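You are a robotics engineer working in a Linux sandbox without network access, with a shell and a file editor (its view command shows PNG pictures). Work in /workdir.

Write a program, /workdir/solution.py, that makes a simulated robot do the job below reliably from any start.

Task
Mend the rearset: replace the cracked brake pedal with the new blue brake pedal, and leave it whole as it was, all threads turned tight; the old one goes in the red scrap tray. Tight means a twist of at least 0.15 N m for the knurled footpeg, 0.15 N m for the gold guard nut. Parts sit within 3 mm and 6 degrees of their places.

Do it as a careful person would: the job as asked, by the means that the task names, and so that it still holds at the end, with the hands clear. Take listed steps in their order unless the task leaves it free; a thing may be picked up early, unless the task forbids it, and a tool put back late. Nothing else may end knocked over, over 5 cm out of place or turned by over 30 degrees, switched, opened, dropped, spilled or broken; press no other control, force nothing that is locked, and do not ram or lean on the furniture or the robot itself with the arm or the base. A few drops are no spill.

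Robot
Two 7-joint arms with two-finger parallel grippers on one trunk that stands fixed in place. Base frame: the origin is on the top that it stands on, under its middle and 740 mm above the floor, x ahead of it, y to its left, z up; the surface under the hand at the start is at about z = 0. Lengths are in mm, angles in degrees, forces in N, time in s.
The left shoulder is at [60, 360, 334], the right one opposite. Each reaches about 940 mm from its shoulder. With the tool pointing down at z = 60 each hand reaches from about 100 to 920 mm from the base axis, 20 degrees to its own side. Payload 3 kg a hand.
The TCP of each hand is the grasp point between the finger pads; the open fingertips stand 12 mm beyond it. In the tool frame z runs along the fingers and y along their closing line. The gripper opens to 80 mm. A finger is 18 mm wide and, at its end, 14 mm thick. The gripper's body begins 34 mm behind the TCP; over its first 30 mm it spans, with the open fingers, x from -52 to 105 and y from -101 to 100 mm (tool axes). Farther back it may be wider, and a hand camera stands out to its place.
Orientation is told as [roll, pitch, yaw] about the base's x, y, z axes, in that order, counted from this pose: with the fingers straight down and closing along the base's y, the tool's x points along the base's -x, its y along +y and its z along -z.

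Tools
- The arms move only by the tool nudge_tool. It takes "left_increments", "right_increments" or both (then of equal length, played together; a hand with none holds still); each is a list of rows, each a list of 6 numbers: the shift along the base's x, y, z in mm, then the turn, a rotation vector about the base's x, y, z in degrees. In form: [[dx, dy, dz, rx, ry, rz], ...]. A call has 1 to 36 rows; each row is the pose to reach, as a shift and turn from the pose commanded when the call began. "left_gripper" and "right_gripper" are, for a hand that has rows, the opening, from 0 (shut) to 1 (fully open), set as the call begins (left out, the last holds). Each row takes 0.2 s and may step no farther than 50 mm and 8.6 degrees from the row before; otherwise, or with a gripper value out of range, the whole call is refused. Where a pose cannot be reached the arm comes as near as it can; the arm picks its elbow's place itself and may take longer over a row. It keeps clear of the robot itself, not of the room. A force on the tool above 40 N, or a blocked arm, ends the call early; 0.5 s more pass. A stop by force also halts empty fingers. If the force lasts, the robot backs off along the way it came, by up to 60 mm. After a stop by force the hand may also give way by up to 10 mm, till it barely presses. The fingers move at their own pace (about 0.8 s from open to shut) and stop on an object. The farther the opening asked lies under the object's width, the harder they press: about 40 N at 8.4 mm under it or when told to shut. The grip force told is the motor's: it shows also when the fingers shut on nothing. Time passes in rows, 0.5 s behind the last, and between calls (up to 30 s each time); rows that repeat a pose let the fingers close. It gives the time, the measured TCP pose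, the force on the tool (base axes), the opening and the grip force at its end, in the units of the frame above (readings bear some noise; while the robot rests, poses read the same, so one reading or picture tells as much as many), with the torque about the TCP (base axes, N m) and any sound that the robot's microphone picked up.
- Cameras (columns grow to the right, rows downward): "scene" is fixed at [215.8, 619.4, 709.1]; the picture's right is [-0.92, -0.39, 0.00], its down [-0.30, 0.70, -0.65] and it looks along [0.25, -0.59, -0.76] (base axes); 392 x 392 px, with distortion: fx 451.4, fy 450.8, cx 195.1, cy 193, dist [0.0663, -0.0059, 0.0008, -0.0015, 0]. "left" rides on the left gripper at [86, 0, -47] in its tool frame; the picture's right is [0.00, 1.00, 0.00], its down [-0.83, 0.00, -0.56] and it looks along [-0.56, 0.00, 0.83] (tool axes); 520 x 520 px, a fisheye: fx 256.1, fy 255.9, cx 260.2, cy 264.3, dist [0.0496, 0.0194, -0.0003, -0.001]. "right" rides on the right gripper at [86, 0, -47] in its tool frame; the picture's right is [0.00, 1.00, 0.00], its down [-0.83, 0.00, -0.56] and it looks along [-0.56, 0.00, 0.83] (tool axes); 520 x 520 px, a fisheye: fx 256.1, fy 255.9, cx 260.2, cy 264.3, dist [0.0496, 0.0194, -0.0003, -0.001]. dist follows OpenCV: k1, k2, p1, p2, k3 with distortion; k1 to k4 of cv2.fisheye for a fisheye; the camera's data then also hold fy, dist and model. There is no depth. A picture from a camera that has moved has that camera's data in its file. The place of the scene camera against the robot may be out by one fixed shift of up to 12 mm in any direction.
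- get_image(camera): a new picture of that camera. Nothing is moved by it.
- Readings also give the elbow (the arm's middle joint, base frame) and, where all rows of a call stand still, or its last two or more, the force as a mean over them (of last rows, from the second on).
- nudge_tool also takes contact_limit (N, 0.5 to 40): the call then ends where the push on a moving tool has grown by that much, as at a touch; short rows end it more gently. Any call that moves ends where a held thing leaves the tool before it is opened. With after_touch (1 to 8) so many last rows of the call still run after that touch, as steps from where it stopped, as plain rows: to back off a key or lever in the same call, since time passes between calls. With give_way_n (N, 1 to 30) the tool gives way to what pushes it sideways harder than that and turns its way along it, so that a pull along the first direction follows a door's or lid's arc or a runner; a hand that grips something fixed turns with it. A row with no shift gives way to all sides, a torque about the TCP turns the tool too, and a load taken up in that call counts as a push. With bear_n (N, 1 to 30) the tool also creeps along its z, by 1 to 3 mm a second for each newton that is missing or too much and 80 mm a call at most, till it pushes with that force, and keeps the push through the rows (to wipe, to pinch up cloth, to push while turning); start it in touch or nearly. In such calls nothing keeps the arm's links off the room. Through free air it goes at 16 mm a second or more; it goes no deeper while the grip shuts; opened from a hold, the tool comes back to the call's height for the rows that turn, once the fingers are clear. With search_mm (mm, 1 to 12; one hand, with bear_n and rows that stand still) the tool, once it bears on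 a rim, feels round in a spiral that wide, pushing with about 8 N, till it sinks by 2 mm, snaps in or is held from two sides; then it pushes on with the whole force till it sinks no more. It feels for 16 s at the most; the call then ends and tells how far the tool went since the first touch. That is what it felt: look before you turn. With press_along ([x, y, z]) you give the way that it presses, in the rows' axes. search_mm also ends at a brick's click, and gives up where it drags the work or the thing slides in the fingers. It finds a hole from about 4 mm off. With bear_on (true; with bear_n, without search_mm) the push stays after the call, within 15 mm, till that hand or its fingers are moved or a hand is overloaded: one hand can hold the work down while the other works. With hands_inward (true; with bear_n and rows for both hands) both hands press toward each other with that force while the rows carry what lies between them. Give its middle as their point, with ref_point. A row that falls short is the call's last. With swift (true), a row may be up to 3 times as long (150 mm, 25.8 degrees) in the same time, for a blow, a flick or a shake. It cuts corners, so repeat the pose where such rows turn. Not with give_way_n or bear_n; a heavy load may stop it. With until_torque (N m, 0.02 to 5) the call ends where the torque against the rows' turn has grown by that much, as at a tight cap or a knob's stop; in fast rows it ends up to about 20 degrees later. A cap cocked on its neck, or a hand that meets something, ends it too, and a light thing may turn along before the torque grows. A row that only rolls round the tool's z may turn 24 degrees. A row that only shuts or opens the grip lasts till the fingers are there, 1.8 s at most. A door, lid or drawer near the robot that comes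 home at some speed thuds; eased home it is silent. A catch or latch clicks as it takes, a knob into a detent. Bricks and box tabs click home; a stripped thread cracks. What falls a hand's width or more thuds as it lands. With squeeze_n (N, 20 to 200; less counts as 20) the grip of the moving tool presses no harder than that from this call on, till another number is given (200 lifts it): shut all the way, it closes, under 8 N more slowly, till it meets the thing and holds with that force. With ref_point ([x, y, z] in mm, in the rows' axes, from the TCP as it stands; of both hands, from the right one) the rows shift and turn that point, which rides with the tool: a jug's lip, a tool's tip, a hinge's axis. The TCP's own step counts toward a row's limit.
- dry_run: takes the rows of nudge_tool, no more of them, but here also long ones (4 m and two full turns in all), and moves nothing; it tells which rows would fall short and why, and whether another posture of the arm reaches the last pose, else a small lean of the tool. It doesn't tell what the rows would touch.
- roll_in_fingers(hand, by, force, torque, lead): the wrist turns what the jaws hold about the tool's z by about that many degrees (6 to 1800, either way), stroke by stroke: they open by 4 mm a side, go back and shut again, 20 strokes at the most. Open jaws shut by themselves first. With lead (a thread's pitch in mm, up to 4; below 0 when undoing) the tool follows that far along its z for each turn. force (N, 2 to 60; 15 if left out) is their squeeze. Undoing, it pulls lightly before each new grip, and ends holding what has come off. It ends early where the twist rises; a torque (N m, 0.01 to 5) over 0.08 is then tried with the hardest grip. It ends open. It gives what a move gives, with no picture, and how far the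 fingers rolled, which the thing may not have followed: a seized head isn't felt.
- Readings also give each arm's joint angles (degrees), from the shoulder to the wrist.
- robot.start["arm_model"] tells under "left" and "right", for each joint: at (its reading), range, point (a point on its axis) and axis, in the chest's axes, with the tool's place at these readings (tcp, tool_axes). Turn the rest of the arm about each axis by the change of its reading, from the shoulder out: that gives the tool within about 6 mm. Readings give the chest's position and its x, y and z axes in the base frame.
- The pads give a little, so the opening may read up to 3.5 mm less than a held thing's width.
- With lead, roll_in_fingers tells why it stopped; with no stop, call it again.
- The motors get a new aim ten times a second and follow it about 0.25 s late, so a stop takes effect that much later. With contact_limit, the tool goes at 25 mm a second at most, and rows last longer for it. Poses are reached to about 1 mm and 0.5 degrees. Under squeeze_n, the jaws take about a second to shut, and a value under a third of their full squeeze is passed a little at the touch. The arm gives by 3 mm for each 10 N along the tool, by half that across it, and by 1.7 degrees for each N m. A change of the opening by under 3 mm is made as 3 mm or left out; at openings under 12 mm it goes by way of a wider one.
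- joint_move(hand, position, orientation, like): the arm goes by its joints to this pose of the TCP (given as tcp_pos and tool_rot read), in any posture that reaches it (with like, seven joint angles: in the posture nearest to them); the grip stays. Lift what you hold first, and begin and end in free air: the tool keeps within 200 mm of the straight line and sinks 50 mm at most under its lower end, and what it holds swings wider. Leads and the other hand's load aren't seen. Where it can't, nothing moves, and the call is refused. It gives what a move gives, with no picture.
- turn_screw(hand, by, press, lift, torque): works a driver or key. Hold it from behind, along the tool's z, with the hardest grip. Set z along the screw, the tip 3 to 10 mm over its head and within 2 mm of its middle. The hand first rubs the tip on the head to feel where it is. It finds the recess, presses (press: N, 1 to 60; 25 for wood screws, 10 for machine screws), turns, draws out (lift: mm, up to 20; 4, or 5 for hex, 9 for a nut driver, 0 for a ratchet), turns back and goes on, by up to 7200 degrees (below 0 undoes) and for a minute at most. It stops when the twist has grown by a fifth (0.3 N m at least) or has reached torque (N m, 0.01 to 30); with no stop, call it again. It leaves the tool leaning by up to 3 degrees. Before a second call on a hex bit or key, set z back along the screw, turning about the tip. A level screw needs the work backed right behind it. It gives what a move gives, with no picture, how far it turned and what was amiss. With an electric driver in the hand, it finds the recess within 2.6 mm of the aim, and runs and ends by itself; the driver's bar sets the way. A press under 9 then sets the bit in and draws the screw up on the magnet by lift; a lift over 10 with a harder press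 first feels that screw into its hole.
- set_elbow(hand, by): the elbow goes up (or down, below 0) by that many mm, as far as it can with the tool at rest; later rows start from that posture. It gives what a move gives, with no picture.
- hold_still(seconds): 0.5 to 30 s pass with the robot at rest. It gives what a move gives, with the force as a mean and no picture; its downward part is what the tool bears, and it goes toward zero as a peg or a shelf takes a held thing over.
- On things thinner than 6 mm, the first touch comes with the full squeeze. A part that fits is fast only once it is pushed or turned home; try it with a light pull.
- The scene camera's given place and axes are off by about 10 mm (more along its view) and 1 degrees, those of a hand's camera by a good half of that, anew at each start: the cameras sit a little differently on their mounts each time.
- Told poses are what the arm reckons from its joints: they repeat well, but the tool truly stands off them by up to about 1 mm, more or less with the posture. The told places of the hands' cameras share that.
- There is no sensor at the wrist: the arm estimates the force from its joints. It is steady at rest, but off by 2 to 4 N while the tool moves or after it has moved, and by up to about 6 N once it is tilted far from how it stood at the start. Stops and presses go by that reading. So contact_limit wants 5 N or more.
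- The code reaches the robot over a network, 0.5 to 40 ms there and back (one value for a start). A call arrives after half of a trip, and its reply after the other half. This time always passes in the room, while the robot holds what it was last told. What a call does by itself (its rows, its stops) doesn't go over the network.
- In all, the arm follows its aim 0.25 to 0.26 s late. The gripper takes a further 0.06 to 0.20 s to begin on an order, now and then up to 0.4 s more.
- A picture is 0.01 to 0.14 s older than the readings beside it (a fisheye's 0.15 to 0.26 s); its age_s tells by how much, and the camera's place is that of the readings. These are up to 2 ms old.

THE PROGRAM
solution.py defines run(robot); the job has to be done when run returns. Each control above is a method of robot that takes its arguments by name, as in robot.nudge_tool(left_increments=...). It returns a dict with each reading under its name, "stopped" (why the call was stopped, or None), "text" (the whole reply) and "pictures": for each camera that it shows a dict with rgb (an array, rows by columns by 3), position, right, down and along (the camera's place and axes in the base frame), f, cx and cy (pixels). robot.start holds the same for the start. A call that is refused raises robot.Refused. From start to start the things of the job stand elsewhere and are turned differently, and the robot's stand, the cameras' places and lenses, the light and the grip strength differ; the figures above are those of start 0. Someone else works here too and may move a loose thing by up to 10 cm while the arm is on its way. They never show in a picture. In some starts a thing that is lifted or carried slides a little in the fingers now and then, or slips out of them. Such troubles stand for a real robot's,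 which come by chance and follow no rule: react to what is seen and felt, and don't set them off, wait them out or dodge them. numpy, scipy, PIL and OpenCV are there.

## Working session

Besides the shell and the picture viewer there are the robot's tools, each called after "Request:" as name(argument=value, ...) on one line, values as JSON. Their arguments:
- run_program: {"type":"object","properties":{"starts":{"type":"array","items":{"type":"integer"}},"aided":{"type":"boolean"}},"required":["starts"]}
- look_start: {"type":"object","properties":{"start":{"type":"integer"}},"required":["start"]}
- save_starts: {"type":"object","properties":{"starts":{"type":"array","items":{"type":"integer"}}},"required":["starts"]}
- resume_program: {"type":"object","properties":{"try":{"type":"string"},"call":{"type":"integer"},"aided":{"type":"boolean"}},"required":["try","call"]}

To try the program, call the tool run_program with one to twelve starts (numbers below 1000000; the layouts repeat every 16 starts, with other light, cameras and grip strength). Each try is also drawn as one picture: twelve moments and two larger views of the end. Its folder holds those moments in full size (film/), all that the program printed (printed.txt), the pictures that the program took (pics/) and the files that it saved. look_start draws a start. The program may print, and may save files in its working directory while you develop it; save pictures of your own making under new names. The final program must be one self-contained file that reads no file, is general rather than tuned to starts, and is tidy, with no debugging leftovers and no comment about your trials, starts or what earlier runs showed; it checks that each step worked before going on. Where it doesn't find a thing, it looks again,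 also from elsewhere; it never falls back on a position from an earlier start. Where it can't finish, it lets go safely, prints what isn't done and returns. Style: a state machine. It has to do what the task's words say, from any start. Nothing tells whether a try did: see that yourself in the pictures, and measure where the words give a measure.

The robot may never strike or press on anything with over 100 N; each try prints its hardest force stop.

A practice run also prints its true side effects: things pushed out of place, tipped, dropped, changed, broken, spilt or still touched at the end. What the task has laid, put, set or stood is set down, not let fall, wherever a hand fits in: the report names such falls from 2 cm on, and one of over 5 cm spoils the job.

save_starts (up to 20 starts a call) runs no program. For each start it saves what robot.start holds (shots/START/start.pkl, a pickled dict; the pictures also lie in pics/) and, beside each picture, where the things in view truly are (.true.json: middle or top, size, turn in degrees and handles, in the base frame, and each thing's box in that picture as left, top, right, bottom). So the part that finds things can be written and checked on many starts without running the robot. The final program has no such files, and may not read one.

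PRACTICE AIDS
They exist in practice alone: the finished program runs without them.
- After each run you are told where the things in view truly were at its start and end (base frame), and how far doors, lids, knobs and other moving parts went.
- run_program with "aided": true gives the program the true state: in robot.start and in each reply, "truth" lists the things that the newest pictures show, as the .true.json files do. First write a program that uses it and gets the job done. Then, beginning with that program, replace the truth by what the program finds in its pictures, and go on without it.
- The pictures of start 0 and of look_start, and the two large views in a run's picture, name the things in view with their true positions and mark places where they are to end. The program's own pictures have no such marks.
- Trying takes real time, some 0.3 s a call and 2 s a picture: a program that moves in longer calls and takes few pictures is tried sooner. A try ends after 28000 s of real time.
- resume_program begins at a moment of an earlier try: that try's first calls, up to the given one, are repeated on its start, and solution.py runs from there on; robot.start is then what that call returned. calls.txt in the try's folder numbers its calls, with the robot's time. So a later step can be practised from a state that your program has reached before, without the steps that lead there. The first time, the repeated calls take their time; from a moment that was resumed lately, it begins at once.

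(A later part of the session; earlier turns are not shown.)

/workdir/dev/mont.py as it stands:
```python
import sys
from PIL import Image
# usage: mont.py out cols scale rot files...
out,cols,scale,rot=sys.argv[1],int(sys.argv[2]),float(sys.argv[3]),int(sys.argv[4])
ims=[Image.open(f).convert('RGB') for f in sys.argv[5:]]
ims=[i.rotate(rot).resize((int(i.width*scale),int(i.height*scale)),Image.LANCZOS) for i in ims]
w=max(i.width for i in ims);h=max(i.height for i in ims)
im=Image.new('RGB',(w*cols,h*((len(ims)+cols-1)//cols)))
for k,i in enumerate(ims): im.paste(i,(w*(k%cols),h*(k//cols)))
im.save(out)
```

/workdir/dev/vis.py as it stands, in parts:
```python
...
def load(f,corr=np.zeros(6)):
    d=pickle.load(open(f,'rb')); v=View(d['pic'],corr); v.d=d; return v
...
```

```bash
cd /workdir; cat solution.py | sed -n '/^def run/,$p'; ls runs/010*; cat runs/010*/printed.txt | tail -60; ls shots/0 shots/0/pics; python3 -c "
import pickle
d=pickle.load(open('shots/0/start.pkl','rb'))
print(d.keys())
print(d['text'])
print(d['arm_model'])
"; cat shots/0/pics/*scene*.true.json
```

```text
def run(robot):
    R=Arm(robot,'right'); L=Arm(robot,'left')
    L.nudge([[0]*6]*2,grip=0.4); dz(L,50,3)
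    L.move([409,20,120],-145,grip=0.5); L.move([409,20,60],-145); L.snap('m0'); L.move([409.3,20,15.5],-145,step=15); L.show(); L.snap('m1')
    L.nudge([[0]*6]*2,grip=0,squeeze_n=20); L.show('grip'); dz(L,100,5); L.snap('m2'); L.truth('nut')
    for i,(dx,dy) in enumerate([(0,0),(1.0,0),(-1.0,0),(0,1.0),(0,-1.0),(2,0),(0,-2),(0,0)]):
        L.move(J(-74+dx,46+dy,100),-20); L.move(J(-74+dx,46+dy,89),-20); L.show('over %s'%((dx,dy),)); 
        if i==0: L.snap('m3')
        dz(L,-14,14,contact_limit=6); L.show('  down'); L.truth('nut')
        if i==0: L.snap('m4')
        if i<7: dz(L,95-L.pos[2],10,contact_limit=15); L.show('  up')
    r=L.roll(by=360,force=15,lead=1.0,torque=0.25); L.truth('nut')
    r=L.roll(by=1080,force=15,lead=1.0,torque=0.25); L.truth('nut')
    for k in range(3):
        r=L.roll(by=1080,force=15,lead=1.0,torque=0.25); L.truth('nut')
        if r['stopped']: break
    print(r['text'][-600:]); L.snap('m5')
calls.txt
film
film.png
m0.pkl
m0.png
m1.pkl
m1.png
m2.pkl
m2.png
m3.pkl
m3.png
m4.pkl
m4.png
m5.pkl
m5.png
pics
printed.txt
solution.py
   T gold guard nut [299.0, 10.0, 76.0] 3.0 0 [68.0, 83.0]
   T gold guard nut [402.0, -34.0, 8.0] 147.0 0 [0.0, 15.0]
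  up 824.1 [299.2, 10.5, 94.8] [  0.1  -0.2 -20. ] F [-1.3, -2.3, -1.2] T [0.21, -0.23, -0.2] op 20.0 18.6 j [ 16  11  36 151 -18  21  49] None
over (-1.0, 0) 826.0 [299.6, 12.1, 88.8] [  0.    0.4 -20.1] F [-0.7, -0.9, -1.1] T [0.02, -0.28, -0.08] op 20.0 18.5 j [ 16  12  36 151 -19  21  49] None
  down 828.4 [299.4, 10.9, 81.3] [ -0.1   0.4 -20.2] F [-2.7, -7.4, -3.9] T [0.09, -0.24, -0.05] op 20.0 18.0 j [ 17  14  34 151 -22  20  51] stopped in row 10 (left hand): the force on the tool changed by as much as was asked; the commanded pose now lies on the row's line, as far along as the tool got
   T gold guard nut [299.0, 11.0, 72.0] 2.0 0 [65.0, 80.0]
   T gold guard nut [402.0, -34.0, 8.0] 147.0 0 [0.0, 15.0]
  up 830.9 [300.0, 12.3, 95.3] [  0.    0.4 -20.1] F [-1.5, -2.1, 0.3] T [0.15, -0.32, -0.13] op 20.0 18.1 j [ 15  11  37 151 -17  21  47] None
over (0, 1.0) 832.7 [300.8, 12.2, 89.5] [ -0.1  -0.3 -20.1] F [-2.6, -1.0, -0.3] T [0.05, -0.27, -0.1] op 20.0 18.0 j [ 16  12  35 151 -20  20  50] None
  down 834.8 [299.9, 11.5, 84.9] [ -0.1  -0.2 -20.2] F [-4.5, -1.2, 0.9] T [0.1, -0.21, -0.16] op 20.0 18.0 j [ 17  13  34 151 -22  19  51] stopped in row 8 (left hand): the force on the tool changed by as much as was asked; the commanded pose now lies on the row's line, as far along as the tool got
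   T gold guard nut [300.0, 11.0, 76.0] 2.0 0 [69.0, 84.0]
   T gold guard nut [402.0, -34.0, 8.0] 147.0 0 [0.0, 15.0]
  up 837.3 [301.3, 12.9, 95.2] [ -0.1  -0.3 -20.1] F [-1.2, -0.3, -0.6] T [0.01, -0.18, -0.24] op 20.0 18.6 j [ 16  10  36 152 -18  21  48] None
over (0, -1.0) 839.1 [299.6, 12.0, 89.0] [  0.3   0.1 -19.6] F [-1.0, -0.7, -1.2] T [0.12, -0.15, -0.04] op 20.0 18.6 j [ 17  12  35 151 -20  21  50] None
  down 841.5 [299.1, 11.1, 81.7] [  0.1   0.  -19.6] F [-1.6, -2.0, -1.1] T [0.06, -0.27, -0.12] op 20.0 18.3 j [ 18  13  33 151 -23  20  52] stopped in row 9 (left hand): the force on the tool changed by as much as was asked; the commanded pose now lies on the row's line, as far along as the tool got
   T gold guard nut [299.0, 11.0, 72.0] 3.0 0 [65.0, 80.0]
   T gold guard nut [402.0, -34.0, 8.0] 147.0 0 [0.0, 15.0]
  up 844.0 [299.5, 12.4, 94.9] [  0.1   0.  -19.6] F [-1.1, 0.4, -3.7] T [-0.04, -0.33, -0.24] op 20.0 19.0 j [ 16  10  36 152 -18  21  49] None
over (2, 0) 845.8 [299.3, 10.6, 89.0] [  0.1   0.  -20.1] F [-2.4, -1.0, -0.5] T [0.16, -0.33, -0.13] op 20.0 18.1 j [ 17  12  35 151 -20  20  50] None
  down 847.5 [299.3, 10.2, 85.5] [  0.1   0.  -20.1] F [-2.8, -1.0, -0.5] T [0.17, -0.26, -0.13] op 20.0 18.2 j [ 17  13  34 151 -21  20  51] stopped in row 6 (left hand): the force on the tool changed by as much as was asked; the commanded pose now lies on the row's line, as far along as the tool got
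   T gold guard nut [299.0, 10.0, 76.0] 2.0 0 [69.0, 84.0]
   T gold guard nut [402.0, -34.0, 8.0] 147.0 0 [0.0, 15.0]
  up 850.0 [299.3, 10.3, 95.0] [  0.1   0.  -20.1] F [-2.7, -1.0, -2.2] T [0.06, -0.34, -0.32] op 20.0 19.0 j [ 16  11  36 151 -18  21  48] None
over (0, -2) 851.8 [297.9, 11.4, 89.0] [  0.1   0.  -20.1] F [-1.0, -0.9, -0.9] T [0.05, -0.18, -0.04] op 20.0 18.4 j [ 17  12  35 151 -20  20  50] None
  down 854.2 [298.5, 11.2, 82.0] [  0.   -0.1 -20.1] F [-0.4, -1.3, -1.0] T [0.09, -0.2, -0.07] op 20.0 18.5 j [ 18  13  33 151 -22  19  52] stopped in row 9 (left hand): the force on the tool changed by as much as was asked; the commanded pose now lies on the row's line, as far along as the tool got
   T gold guard nut [299.0, 11.0, 72.0] 2.0 0 [65.0, 80.0]
   T gold guard nut [402.0, -34.0, 8.0] 147.0 0 [0.0, 15.0]
  up 856.7 [297.1, 11.4, 95.2] [  0.1   0.  -20.1] F [-1.2, 0.3, -2.1] T [-0.05, -0.24, -0.31] op 20.0 18.6 j [ 16  10  36 152 -18  21  48] None
over (0, 0) 858.5 [298.8, 11.6, 89.1] [  0.1   0.  -20.1] F [-0.2, -1.6, 0.5] T [0.16, -0.1, -0.07] op 20.0 17.8 j [ 17  12  35 151 -20  20  50] None
  down 860.6 [298.4, 11.4, 82.4] [  0.1   0.  -20.1] F [-0.6, -0.5, 1.3] T [-0.02, -0.19, -0.08] op 20.0 18.7 j [ 18  13  33 151 -22  20  51] stopped in row 8 (left hand): the force on the tool changed by as much as was asked; the commanded pose now lies on the row's line, as far along as the tool got
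   T gold guard nut [299.0, 11.0, 72.0] 2.0 0 [65.0, 80.0]
   T gold guard nut [402.0, -34.0, 8.0] 147.0 0 [0.0, 15.0]
roll 879.7 [299.6, 11.0, 81.9] [  -0.1   -0.1 -199.8] F [-1.5, -0.6, -1.7] T [0.05, -0.18, -0.11] op 31.9 0.2 j [ -12   25   59  148  -50   28 -109] None
      {'fingers rolled': 360.0, 'strokes': 3}
   T gold guard nut [299.0, 11.0, 71.0] 3.0 0 [64.0, 79.0]
   T gold guard nut [402.0, -34.0, 8.0] 147.0 0 [0.0, 15.0]
roll 940.2 [299.4, 10.5, 78.8] [   0.    -0.4 -290.3] F [-1.6, 0.5, 0.2] T [-0.09, -0.23, -0.08] op 31.9 0.1 j [ -20   35   66  146  -63   36 -191] None
      {'fingers rolled': 990.0, 'strokes': 7}
   T gold guard nut [299.0, 11.0, 69.0] 93.0 0 [61.0, 76.0]
   T gold guard nut [402.0, -34.0, 8.0] 147.0 0 [0.0, 15.0]
roll 1005.9 [299.5, 11.2, 78.2] [  -0.4    0.4 -159. ] F [-0.5, -0.8, -1.9] T [0.1, -0.12, -0.09] op 32.2 0.0 j [  3  18  46 149 -37  22 -76] the twist at the wrist rose to the torque asked for
      {'fingers rolled': 815.0, 'strokes': 7}
   T gold guard nut [299.0, 11.0, 67.0] 2.0 0 [59.0, 74.0]
   T gold guard nut [402.0, -34.0, 8.0] 147.0 0 [0.0, 15.0]
oint angles: [2.9, 18.0, 46.0, 149.2, -37.2, 22.5, -76.5]
left_elbow: [208.9, 292.8, 617.0]
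right_tcp_pos: [552.2, -360.5, 365.5]
right_tool_rot: [0.0, 0.0, 0.0]
right_force: [0.0, 0.1, -1.3]
right_mean force: [-0.13, 0.03, -1.19]
right_torque: [0.14, -0.07, -0.11]
right_opening: 80.0
right_gripper_force: 0.0
right_joint angles: [-0.3, -10.9, 0.2, 125.9, 0.0, 65.0, -0.1]
right_elbow: [80.9, -360.1, 660.0]
chest position: [0.0, 0.0, 334.0]
chest axes: [[1.0, 0.0, 0.0], [0.0, 1.0, 0.0], [0.0, 0.0, 1.0]]
fingers rolled: 815.0
strokes: 7
stopped: the twist at the wrist rose to the torque asked for
shots/0:
pics
start.pkl

shots/0/pics:
000_left.json
000_left.png
000_left.true.json
000_right.json
000_right.png
000_right.true.json
000_scene.json
000_scene.png
000_scene.true.json
dict_keys(['stopped', 'text', 'time_s', 'left_tcp_pos', 'left_tool_rot', 'left_force', 'left_torque', 'left_opening', 'left_gripper_force', 'left_joint angles', 'left_elbow', 'right_tcp_pos', 'right_tool_rot', 'right_force', 'right_torque', 'right_opening', 'right_gripper_force', 'right_joint angles', 'right_elbow', 'chest position', 'chest axes', 'pictures', 'arm_model'])
time_s: 0.0
left_tcp_pos: [652.3, 185.7, 296.6]
left_tool_rot: [0.0, 0.0, 0.0]
left_force: [0.0, -0.1, 0.0]
left_torque: [0.01, 0.01, 0.0]
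left_opening: 80.0
left_gripper_force: 0.1
left_joint angles: [11.4, 13.7, 5.4, 105.9, -1.5, 60.4, 17.4]
left_elbow: [209.9, 322.0, 622.0]
right_tcp_pos: [552.2, -360.5, 365.7]
right_tool_rot: [0.0, 0.0, 0.0]
right_force: [0.0, 0.0, -0.1]
right_torque: [-0.01, 0.0, 0.0]
right_opening: 80.0
right_gripper_force: 0.1
right_joint angles: [-0.3, -10.9, 0.2, 125.9, 0.0, 65.0, -0.1]
right_elbow: [80.9, -360.1, 660.0]
chest position: [0.0, 0.0, 334.0]
chest axes: [[1.0, 0.0, 0.0], [0.0, 1.0, 0.0], [0.0, 0.0, 1.0]]
{'left': {'at': [11.36, 13.7, 5.43, 105.94, -1.48, 60.4, 17.35], 'range': [[-164.0, 164.0], [-99.0, 99.0], [-164.0, 164.0], [6.0, 174.0], [-164.0, 164.0], [-33.0, 179.0], [-209.0, 119.0]], 'point': [[60.0, 360.0, 0.0], [60.0, 360.0, 0.0], [133.4, 345.3, 307.0], [210.1, 321.9, 287.6], [568.3, 212.1, 169.8], [568.3, 212.1, 169.8], [652.3, 185.8, 62.8]], 'axis': [[0.0, 0.0, -1.0], [0.197, 0.9804, 0.0], [-0.2323, 0.0467, -0.9715], [0.2863, 0.9579, -0.0224], [-0.83, 0.2596, 0.4936], [0.2986, 0.9544, 0.0001], [-0.0004, 0.0, 1.0]], 'slides': [False, False, False, False, False, False, False], 'tcp': [652.4, 185.8, -37.2], 'tool_axes': [[-1.0, 0.0003, -0.0004], [0.0003, 1.0, 0.0], [0.0004, 0.0, -1.0]]}, 'right': {'at': [-0.29, -10.92, 0.22, 125.88, 0.04, 65.04, -0.08], 'range': [[-164.0, 164.0], [-99.0, 99.0], [-164.0, 164.0], [6.0, 174.0], [-164.0, 164.0], [-33.0, 179.0], [-209.0, 119.0]], 'point': [[60.0, -360.0, 0.0], [60.0, -360.0, 0.0], [0.2, -359.7, 310.3], [81.2, -359.8, 325.9], [464.1, -360.4, 238.7], [464.1, -360.4, 238.7], [552.1, -360.5, 131.7]], 'axis': [[0.0, 0.0, 1.0], [0.0051, 1.0, 0.0], [-0.1894, 0.001, 0.9819], [0.0013, 1.0, -0.0007], [0.9066, -0.0015, -0.422], [0.0016, 1.0, -0.0001], [0.0, -0.0001, -1.0]], 'slides': [False, False, False, False, False, False, False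], 'tcp': [552.1, -360.5, 31.7], 'tool_axes': [[-1.0, 0.0002, 0.0], [0.0002, 1.0, -0.0001], [0.0, -0.0001, -1.0]]}}
{"time_s": 0.0, "things": [{"name": "blue brake pedal", "centre": [283.0, -316.0, 23.0], "size": [186.0, 38.0, 46.0], "yaw": -67.0, "tilt": 0, "foot_top_z": [0.0, 46.0], "box": [320, 54, 337, 119]}, {"name": "heel guard", "centre": [277.0, -8.0, 64.0], "size": [82.0, 79.0, 19.0], "yaw": -100.0, "tilt": 0, "foot_top_z": [54.0, 73.0], "box": [276, 145, 321, 182]}, {"name": "knurled footpeg", "centre": [241.0, -54.0, 87.0], "size": [27.0, 27.0, 80.0], "yaw": -100.0, "tilt": 0, "foot_top_z": [47.0, 127.0], "box": [317, 122, 340, 160]}, {"name": "gold guard nut", "centre": [299.0, 11.0, 66.0], "size": [22.0, 22.0, 15.0], "yaw": -100.0, "tilt": 0, "foot_top_z": [59.0, 74.0], "box": [282, 156, 294, 169]}, {"name": "gold guard nut", "centre": [296.0, -39.0, 66.0], "size": [22.0, 22.0, 15.0], "yaw": -100.0, "tilt": 0, "foot_top_z": [59.0, 74.0], "box": [290, 140, 304, 152]}, {"name": "cracked brake pedal", "centre": [230.0, -91.0, 53.0], "size": [186.0, 38.0, 46.0], "yaw": -100.0, "tilt": 1, "foot_top_z": [27.0, 78.0], "box": [314, 110, 358, 171]}, {"name": "red scrap tray", "top": [342.0, 172.0, 4.0], "size": [130.0, 210.0], "yaw": -100.0}, {"name": "awning degreaser can", "centre": [714.0, 349.0, 107.0], "size": [66.0, 66.0, 205.0], "yaw": -100.0, "tilt": 0, "foot_top_z": [4.0, 209.0], "box": [-6, 177, 30, 265]}, {"name": "awning silicone spray can", "centre": [545.0, -596.0, 107.0], "size": [66.0, 66.0, 205.0], "yaw": -100.0, "tilt": 0, "foot_top_z": [4.0, 209.0], "box": [250, -8, 275, 20]}, {"name": "steel drip pan", "centre": [542.0, 380.0, 10.0], "size": [150.0, 480.0, 20.0], "yaw": -100.0, "tilt": 0, "foot_top_z": [0.0, 20.0], "box": [-9, 204, 226, 396]}, {"name":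 "rearset leaflet", "centre": [573.0, -127.0, 133.0], "size": [420.0, 193.0, 265.0], "yaw": -107.0, "tilt": 0, "foot_top_z": [0.0, 265.0], "box": [80, -8, 273, 182]}, {"name": "awning copper paste tin", "centre": [426.0, -580.0, 34.0], "size": [82.0, 82.0, 60.0], "yaw": -100.0, "tilt": 0, "foot_top_z": [4.0, 64.0], "box": [285, 2, 310, 32]}, {"name": "red scrap tray", "centre": [342.0, 172.0, 15.0], "size": [150.0, 230.0, 30.0], "yaw": -100.0, "tilt": 0, "foot_top_z": [0.0, 30.0], "box": [165, 181, 312, 299]}]}
```

```bash
cd /workdir; python3 dev/mont.py /tmp/m.png 3 1.0 180 runs/004_start0/s0.png runs/004_start0/s1.png runs/004_start0/s2.png runs/004_start0/p0.png runs/004_start0/f0.png runs/004_start0/f2.png; python3 - <<'E'
import pickle,glob,json
for f in sorted(glob.glob('/workdir/runs/0*/*.pkl')):
    d=pickle.load(open(f,'rb'))
    import numpy as np
    from scipy.spatial.transform import Rotation as R
    print(f[14:],np.round(d['pos']),R.from_matrix(d['rot']).as_euler('xyz',degrees=True).round(),d['open'])
for s in range(16):
    th={}
    for c in ('scene','left','right'):
        for t in json.load(open(f'/workdir/shots/{s}/pics/000_{c}.true.json'))['things']:
            if 'centre' in t: th[t['name']]=t
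    d=pickle.load(open(f'/workdir/shots/{s}/start.pkl','rb'))
    g=lambda n:(th[n]['centre'][:2],th[n]['yaw']) if n in th else None
    print(s,'peg',g('knurled footpeg'),'blue',g('blue brake pedal'),'tray',g('red scrap tray'),'leaf',g('rearset leaflet'),'L',d['left_tcp_pos'],'R',d['right_tcp_pos'])
E
```

```text
Traceback (most recent call last):
  File "<stdin>", line 6, in <module>
KeyError: 'open'
```

View /tmp/m.png

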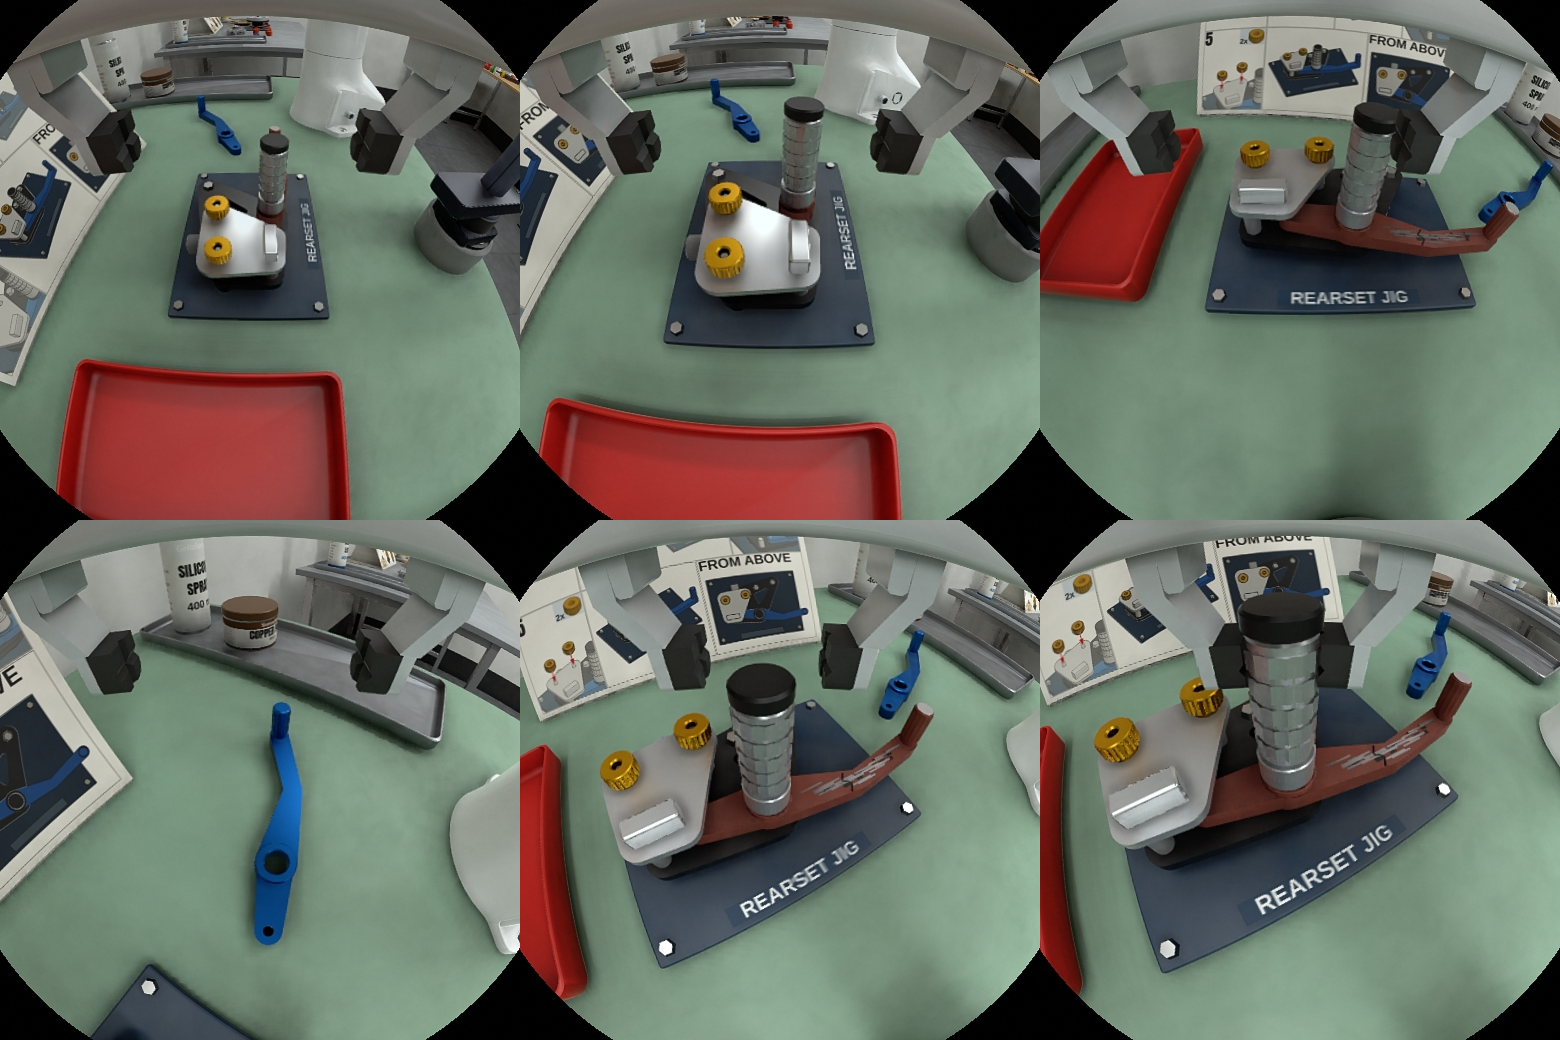

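```bash
cd /workdir; python3 - <<'E'
import pickle,glob,json
import numpy as np
from scipy.spatial.transform import Rotation as R
for f in sorted(glob.glob('/workdir/runs/0*/*.pkl')):
    d=pickle.load(open(f,'rb'))
    print(f[14:],np.round(d['pos']),R.from_matrix(d['rot']).as_euler('xyz',degrees=True).round(),d.get('open'))
for s in range(16):
    th={}
    for c in ('scene','left','right'):
        for t in json.load(open(f'/workdir/shots/{s}/pics/000_{c}.true.json'))['things']:
            if 'centre' in t: th[t['name']]=t
    d=pickle.load(open(f'/workdir/shots/{s}/start.pkl','rb'))
    g=lambda n:(th[n]['centre'][:2],th[n]['yaw']) if n in th else None
    print(s,'peg',g('knurled footpeg'),'blue',g('blue brake pedal'),'tray',g('red scrap tray'),'leaf',g('rearset leaflet'),'L',d['left_tcp_pos'],'R',d['right_tcp_pos'])
E
```

```text
002_start0/j0.pkl [260. -50. 260.] [ 0. -0.  0.] None
002_start0/j1.pkl [261. -50. 170.] [ 0.  0. -0.] None
002_start0/j2.pkl [330. -50. 170.] [-0. -0.  0.] None
002_start0/j3.pkl [300. -50. 171.] [ 0. 30.  0.] None
002_start0/j4.pkl [280. -49. 170.] [ 0. -0. 90.] None
002_start0/leaf0.pkl [ 400. -100.  260.] [ -0. -25. -17.] None
002_start0/leaf1.pkl [450.  -0. 231.] [ -0. -25. -17.] None
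002_start0/leaf2.pkl [ 430. -101.  229.] [  0. -25. -17.] None
002_start0/leaf3.pkl [ 400. -199.  230.] [  0. -25. -17.] None
002_start0/p0.pkl [ 281. -237.  170.] [ 0.  0. 22.] None
002_start0/p1.pkl [ 281. -238.  168.] [ 0.  0. 22.] None
003_start0/h0.pkl [ 380. -130.  330.] [  1. -55.  90.] None
003_start0/h1.pkl [ 380. -130.  330.] [  1. -55.  90.] None
003_start0/h2.pkl [ 380. -130.  330.] [  1. -55.  90.] None
003_start0/o0.pkl [338.  39. 311.] [ 0. -0. 46.] None
003_start0/o1.pkl [339.  40. 311.] [ 0. -0. 46.] None
003_start0/o3.pkl [337.  38. 311.] [ 0. -0. 46.] None
003_start0/p0.pkl [325.  33. 307.] [ 1. -1. 44.] None
003_start0/p1.pkl [324.  30. 306.] [ 1. -1. 44.] None
003_start0/p2.pkl [322.   9. 292.] [ 1. -1. 43.] None
003_start0/s0.pkl [336.  38. 311.] [ 1. -0. 46.] None
003_start0/s1.pkl [334.  38. 311.] [ 0. -0. 46.] None
003_start0/s2.pkl [329.  36. 308.] [ 0. -0. 45.] None
004_start0/f0.pkl [240. -54. 140.] [  0.  -0. -40.] 40.0
004_start0/f1.pkl [242. -54. 112.] [  0.   0. -40.] 40.0
004_start0/f2.pkl [242. -54. 112.] [  0.   0. -40.] 22.9
004_start0/f3.pkl [241. -53. 124.] [-1.  0. 31.] 22.9
004_start0/p0.pkl [ 300. -300.  149.] [  0.  -0. -67.] 80.0
004_start0/p1.pkl [ 310. -340.   80.] [ -0.   0. -67.] 80.0
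004_start0/p2.pkl [ 310. -300.   81.] [ 0.  0. 23.] 80.0
004_start0/s0.pkl [281.  60. 200.] [   0.    0. -100.] 80.0
004_start0/s1.pkl [275.  20. 150.] [   0.    0. -100.] 80.0
004_start0/s2.pkl [200.   0. 141.] [  0.   1. -10.] 80.0
005_start0/a0.pkl [241. -53. 164.] [-1.  0. 31.] 22.9
005_start0/a1.pkl [ 385. -130.   80.] [  0.  -0. -40.] 22.9
005_start0/a2.pkl [ 384. -130.  166.] [  0.  -0. -40.] 40.0
005_start0/n0.pkl [299.  11.  90.] [ -0.   0. -50.] 40.0
005_start0/n1.pkl [299.  11.  75.] [  0.   0. -50.] 40.0
005_start0/n2.pkl [299.  11.  75.] [  0.   0. -50.] 21.2
005_start0/n3.pkl [299.  11.  78.] [ 1.  0. 90.] 31.9
005_start0/n4.pkl [299.  11. 119.] [ 1.  0. 90.] 31.9
006_start0/g0.pkl [340.  15. 126.] [ -0.   0. 114.] 36.0
006_start0/g1.pkl [340.  15. 126.] [ -0.   0. 114.] 36.0
006_start0/g2.pkl [340.  15. 126.] [ -0.   0. 114.] 36.0
006_start0/g3.pkl [340.  15. 126.] [ -0.   0. 114.] 36.0
006_start0/g4.pkl [340.  15. 126.] [ -0.   0. 114.] 36.0
006_start0/n1.pkl [298.  11.  79.] [  -0.    0. -150.] 31.9
006_start0/n3.pkl [300.  11.  86.] [-0.  0. 31.] 20.0
006_start0/n4.pkl [299.  11. 127.] [-0.  0. 31.] 20.0
006_start0/n5.pkl [340.  14. 126.] [ -0.   0. 114.] 0.0
007_start0/g0.pkl [270.   0. 150.] [   0.    0. -100.] 36.0
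007_start0/g1.pkl [250.  -0. 150.] [  1.   0. -10.] 36.0
007_start0/g2.pkl [301.  -0. 119.] [  1.   0. -10.] 36.0
007_start0/g3.pkl [280. -30. 120.] [   0.    0. -100.] 36.0
007_start0/g4.pkl [250.  -0. 119.] [  1.   0. 170.] 36.0
007_start0/n5.pkl [297. -39. 125.] [ 0.  0. 80.] 20.0
008_start0/b0.pkl [264. -37. 130.] [  -0.    0. -100.] 48.4
008_start0/b1.pkl [264. -37. 130.] [ -0.  -0. -10.] 48.4
008_start0/c0.pkl [265. -38. 130.] [  0.   0. -10.] 80.0
008_start0/c1.pkl [304. -45. 110.] [  0.   0. -10.] 80.0
008_start0/c2.pkl [261. -57. 110.] [   0.    0. -100.] 80.0
008_start0/c3.pkl [266. -28.  90.] [   0.    0. -100.] 80.0
008_start0/c4.pkl [246. -25. 100.] [  0.   0. 170.] 80.0
008_start0/c5.pkl [247. -24. 100.] [ -0.   0. -55.] 80.0
008_start0/c6.pkl [226. -21.  90.] [  0.   0. -10.] 80.0
008_start0/q0.pkl [241. -54.  44.] [   0.    0. -100.] 48.4
008_start0/q1.pkl [241. -53.  44.] [   0.    0. -101.] 30.2
008_start0/q2.pkl [241. -53.  53.] [   0.   -0. -101.] 29.9
008_start0/q3.pkl [241. -53.  85.] [   0.    0. -100.] 29.3
008_start0/q4.pkl [240. -53. 130.] [   0.    0. -100.] 29.3
008_start0/q5.pkl [304. 183.  30.] [ -0.  -0. -10.] 29.3
008_start0/q6.pkl [305. 183. 128.] [  0.  -0. -10.] 48.1
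008_start0/r0.pkl [255.   8.  73.] [  -0.    0. -100.] 27.8
008_start0/r1.pkl [255.   8.  73.] [  -0.    0. -100.] 11.3
008_start0/r2.pkl [254.   9.  93.] [  -0.    0. -100.] 11.3
008_start0/r3.pkl [254.   9. 115.] [  -0.    0. -100.] 11.3
008_start0/r4.pkl [  94. -109.   69.] [  -0.    0. -100.] 28.4
008_start0/r5.pkl [  94. -110.  130.] [  -0.    0. -100.] 28.4
009_start0/t0.pkl [ 271. -278.  129.] [  0.   0. -75.] 48.1
009_start0/t1.pkl [ 271. -279.   60.] [  0.   0. -75.] 48.1
009_start0/t2.pkl [ 271. -279.   14.] [  0.   0. -75.] 29.3
009_start0/t3.pkl [ 272. -279.  124.] [  0.   0. -75.] 29.3
009_start0/t4.pkl [241. -54.  78.] [  -0.    0. -108.] 29.3
009_start0/t5.pkl [241. -53.  44.] [  -0.    0. -108.] 29.3
009_start0/t6.pkl [241. -53. 132.] [   0.    0. -108.] 48.1
009_start0/u0.pkl [  94. -108.  119.] [  -0.   -0. -100.] 11.3
009_start0/u1.pkl [255.  10.  93.] [  -0.   -0. -100.] 11.3
009_start0/u2.pkl [255.   9.  73.] [  -0.   -0. -100.] 11.3
010_start0/m0.pkl [409.  20.  60.] [   0.    0. -145.] 40.3
010_start0/m1.pkl [409.  20.  16.] [   0.    0. -145.] 40.3
010_start0/m2.pkl [409.  20. 115.] [   0.    0. -145.] 20.0
010_start0/m3.pkl [299.  11.  89.] [  0.  -0. -20.] 20.0
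010_start0/m4.pkl [299.  11.  81.] [  0.  -0. -20.] 20.0
010_start0/m5.pkl [300.  11.  78.] [  -0.    0. -159.] 32.2
0 peg ([241.0, -54.0], -100.0) blue ([283.0, -316.0], -67.0) tray ([342.0, 172.0], -100.0) leaf ([573.0, -127.0], -107.0) L [652.3, 185.7, 296.6] R [552.2, -360.5, 365.7]
1 peg ([228.0, 39.0], -98.0) blue ([152.0, -222.0], 4.0) tray ([320.0, 269.0], -98.0) leaf ([584.0, 71.0], -96.0) L [506.0, 362.1, 320.0] R [568.7, -181.2, 313.2]
2 peg ([263.0, -52.0], -85.0) blue ([314.0, -302.0], 114.0) tray None leaf ([606.0, 44.0], -76.0) L [647.0, 218.1, 362.0] R [561.3, -267.7, 310.9]
3 peg ([239.0, -56.0], -91.0) blue ([338.0, -277.0], -127.0) tray None leaf ([548.0, 3.0], -87.0) L [622.0, 116.3, 349.9] R [546.5, -324.3, 338.1]
4 peg ([252.0, -103.0], -81.0) blue ([417.0, -222.0], -100.0) tray None leaf ([613.0, -118.0], -78.0) L [614.9, 161.2, 307.9] R [504.6, -406.1, 278.6]
5 peg ([222.0, 23.0], -92.0) blue ([359.0, -304.0], 156.0) tray ([291.0, 261.0], -92.0) leaf ([563.0, 24.0], -104.0) L [537.3, 236.3, 367.6] R [573.8, -117.8, 336.5]
6 peg ([235.0, -22.0], -82.0) blue ([306.0, -228.0], -139.0) tray ([260.0, 224.0], -82.0) leaf ([580.0, -72.0], -84.0) L [531.1, 231.7, 361.0] R [642.5, -268.8, 280.2]
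7 peg ([178.0, -6.0], -96.0) blue ([348.0, -87.0], 64.0) tray ([263.0, 227.0], -96.0) leaf ([531.0, -67.0], -99.0) L [473.6, 309.5, 373.3] R [545.4, -172.8, 326.4]
8 peg ([256.0, -89.0], -85.0) blue ([402.0, -293.0], 145.0) tray ([293.0, 156.0], -85.0) leaf ([615.0, -43.0], -84.0) L [608.4, 85.5, 317.7] R [521.4, -385.3, 373.6]
9 peg ([176.0, -133.0], -102.0) blue ([258.0, -330.0], 71.0) tray ([285.0, 90.0], -102.0) leaf ([503.0, -305.0], -98.0) L [483.8, -44.7, 364.7] R [336.4, -508.3, 293.2]
10 peg ([235.0, 65.0], -92.0) blue ([332.0, -225.0], 96.0) tray ([305.0, 302.0], -92.0) leaf ([577.0, -32.0], -97.0) L [417.3, 352.9, 365.7] R [542.7, -35.4, 281.5]
11 peg ([223.0, -31.0], -91.0) blue ([358.0, -211.0], -67.0) tray ([289.0, 207.0], -91.0) leaf ([558.0, 3.0], -89.0) L [581.8, 278.8, 324.9] R [588.0, -302.6, 364.7]
12 peg ([240.0, 6.0], -94.0) blue ([247.0, -279.0], -29.0) tray ([318.0, 241.0], -94.0) leaf ([562.0, -144.0], -84.0) L [472.3, 268.6, 356.0] R [513.2, -227.3, 267.5]
13 peg ([176.0, -64.0], -101.0) blue ([286.0, -322.0], 112.0) tray None leaf ([532.0, -141.0], -103.0) L [574.7, 81.6, 355.3] R [493.1, -312.0, 280.9]
14 peg ([218.0, 0.0], -100.0) blue ([296.0, -258.0], -141.0) tray ([318.0, 226.0], -100.0) leaf ([552.0, -76.0], -90.0) L [504.8, 272.2, 294.3] R [564.1, -256.1, 301.1]
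15 peg ([202.0, 42.0], -90.0) blue ([215.0, -221.0], -88.0) tray ([261.0, 282.0], -90.0) leaf ([539.0, -3.0], -78.0) L [534.9, 406.7, 267.8] R [694.4, -360.4, 267.5]
```

```bash
cd /workdir; python3 dev/mont.py /tmp/m.png 4 0.9 0 shots/{0,1,2,3,4,5,6,7,8,9,10,11,12,13,14,15}/pics/000_scene.png;  python3 dev/mont.py /tmp/m2.png 4 0.75 180 shots/{0,1,2,3,4,5,6,7,8,9,10,11,12,13,14,15}/pics/000_left.png
```

```text
(no output)
```

View /tmp/m.png

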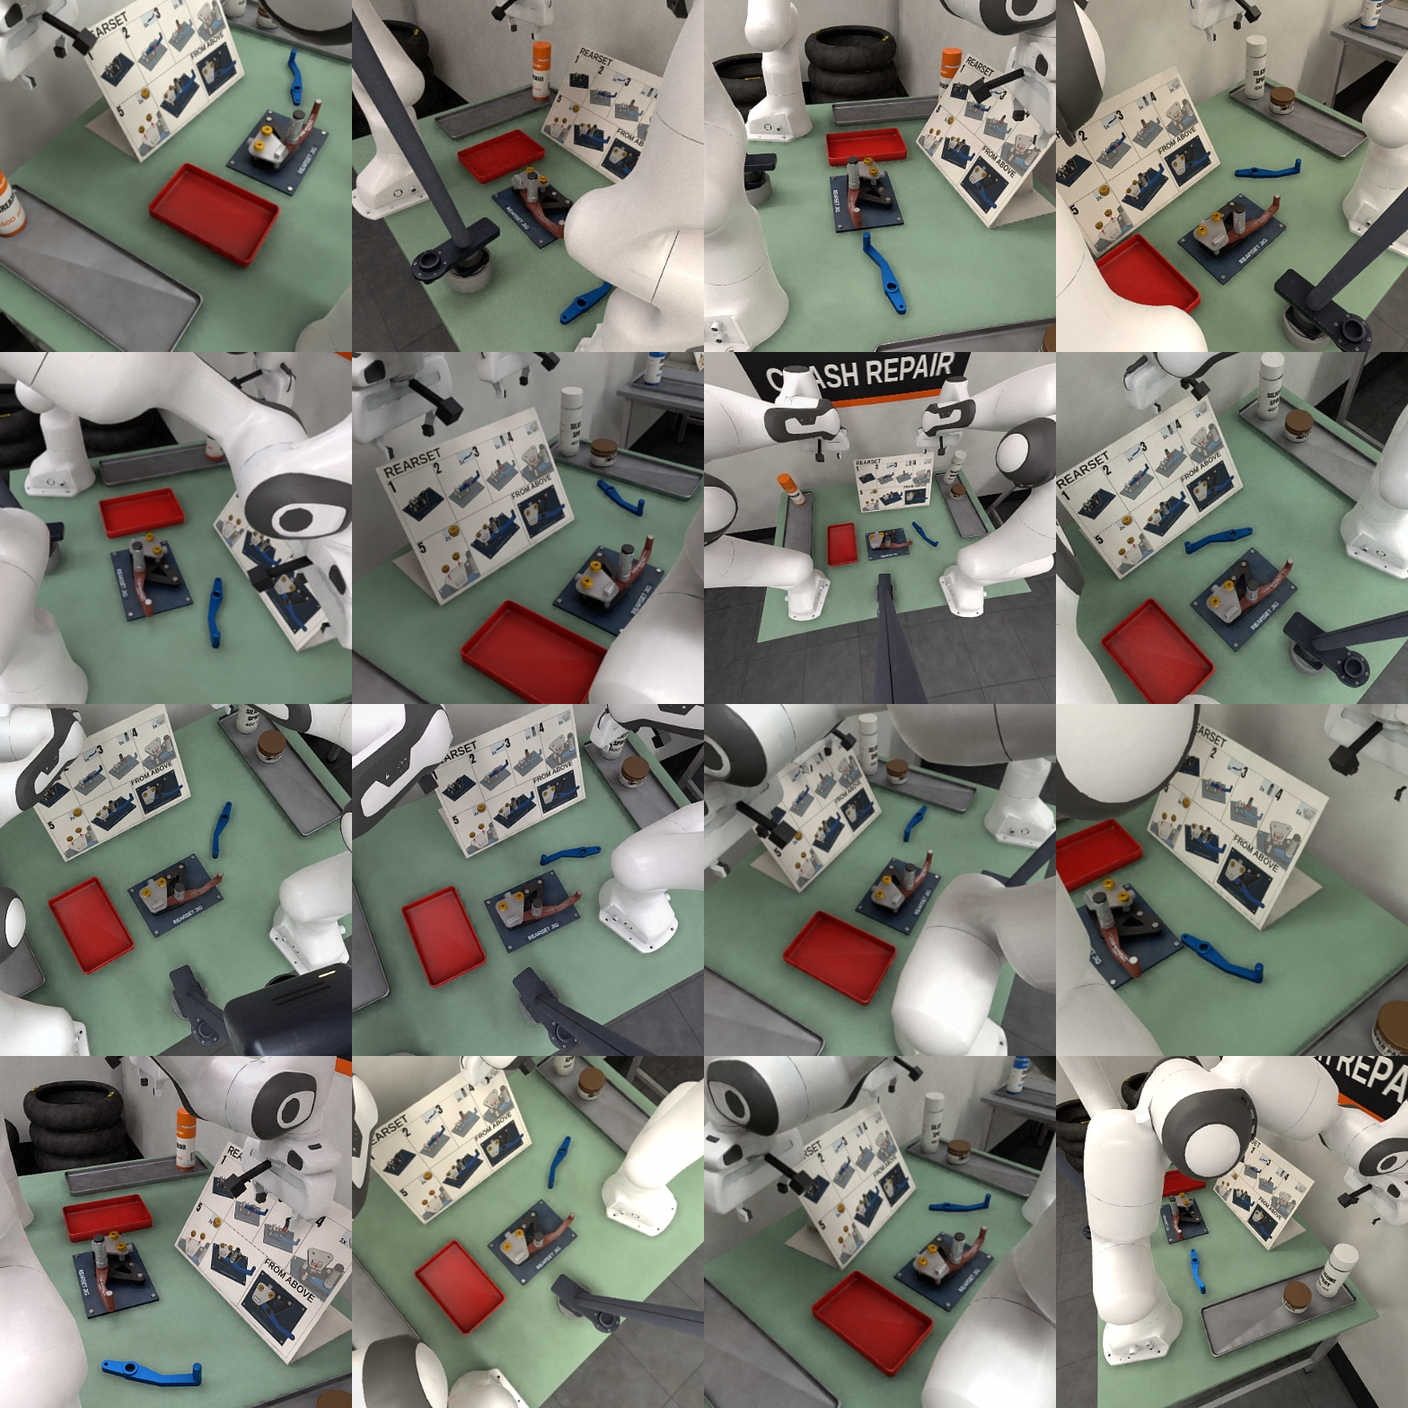

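View /tmp/m2.png

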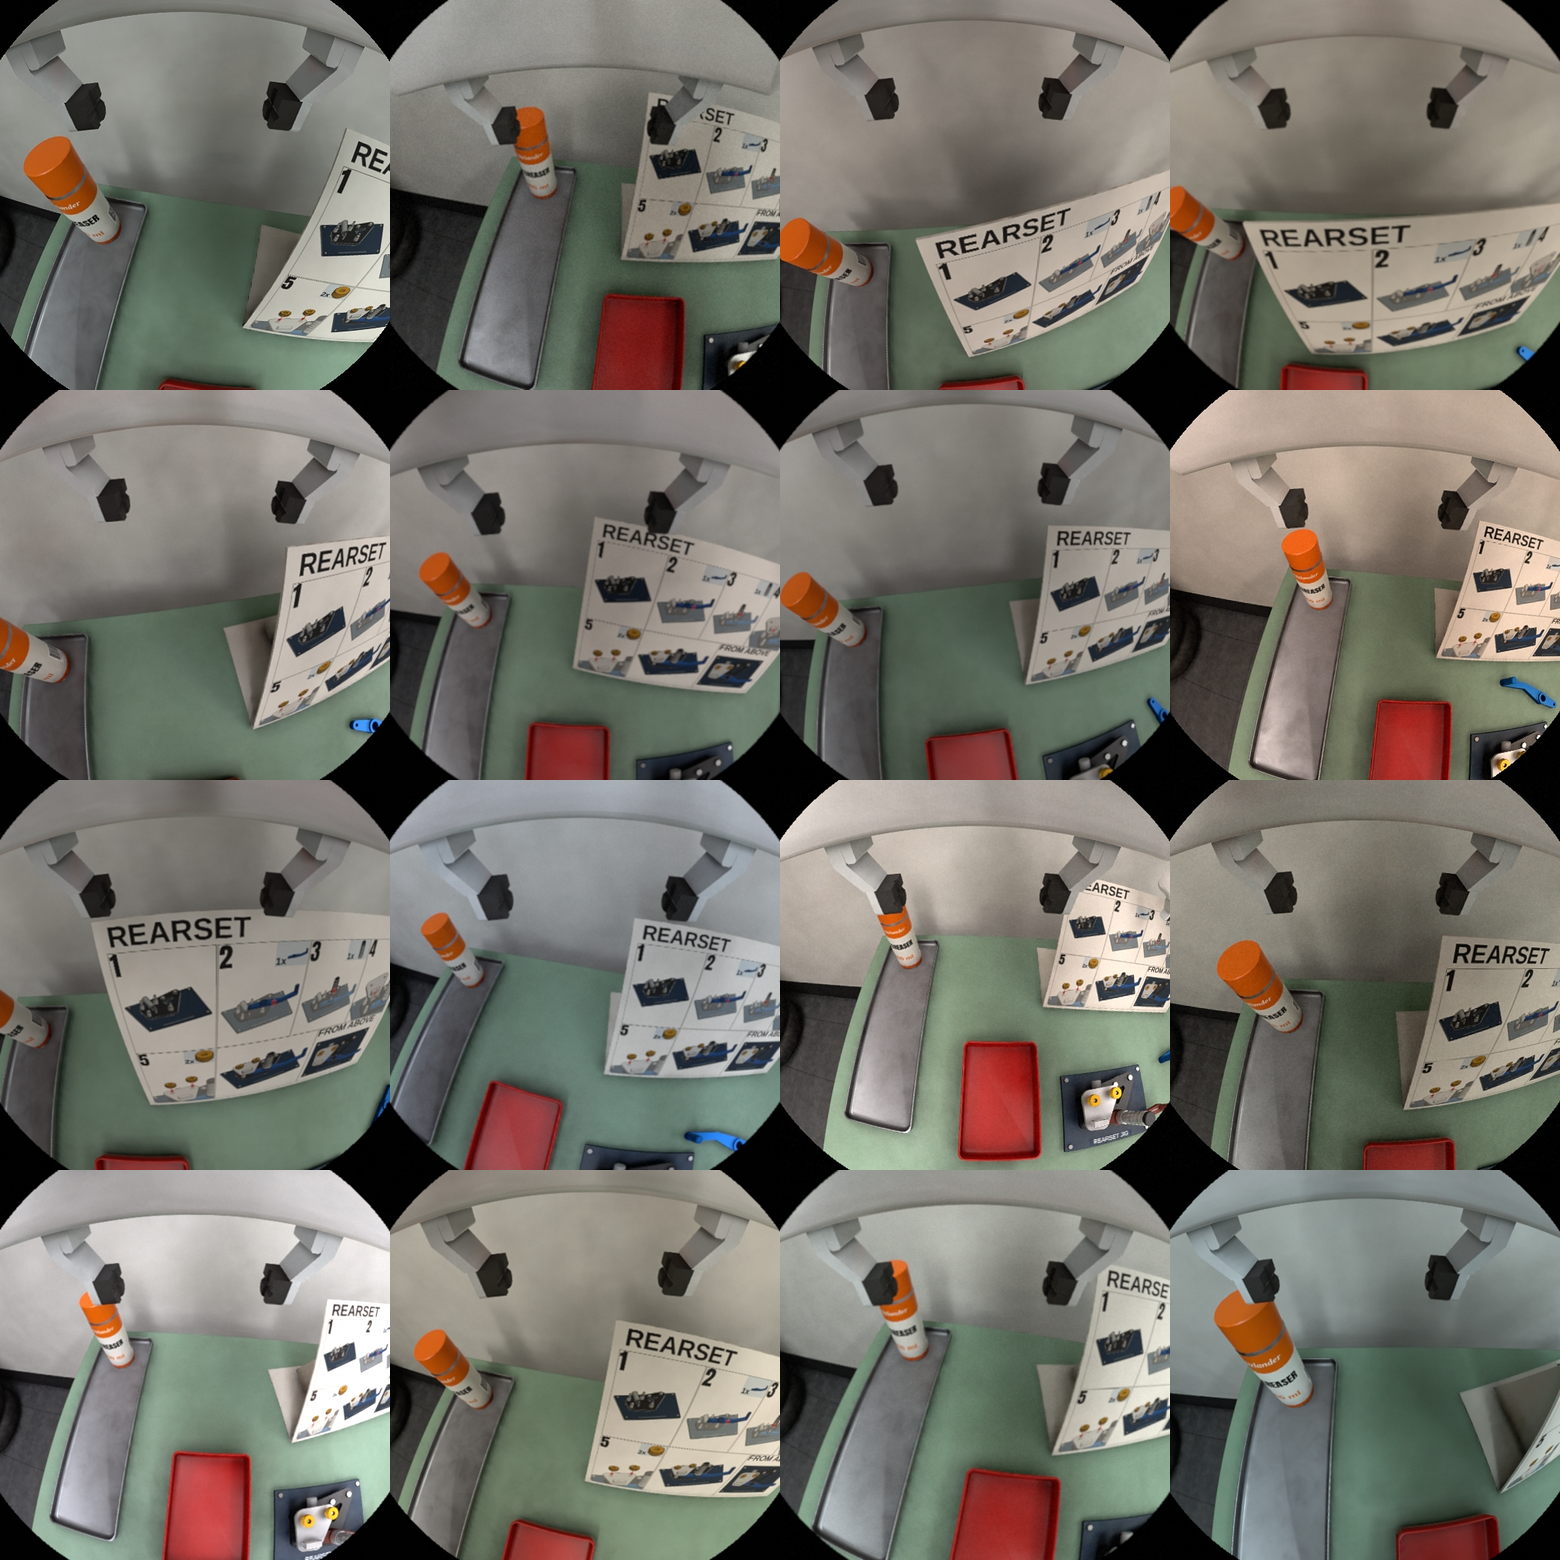

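```bash
cd /workdir; python3 dev/mont.py /tmp/m.png 3 1.0 180 runs/008_start0/c{0,2,3,6}.png runs/008_start0/b0.png runs/007_start0/g3.png runs/008_start0/r5.png runs/009_start0/t0.png runs/010_start0/m0.png
```

```text
(no output)
```

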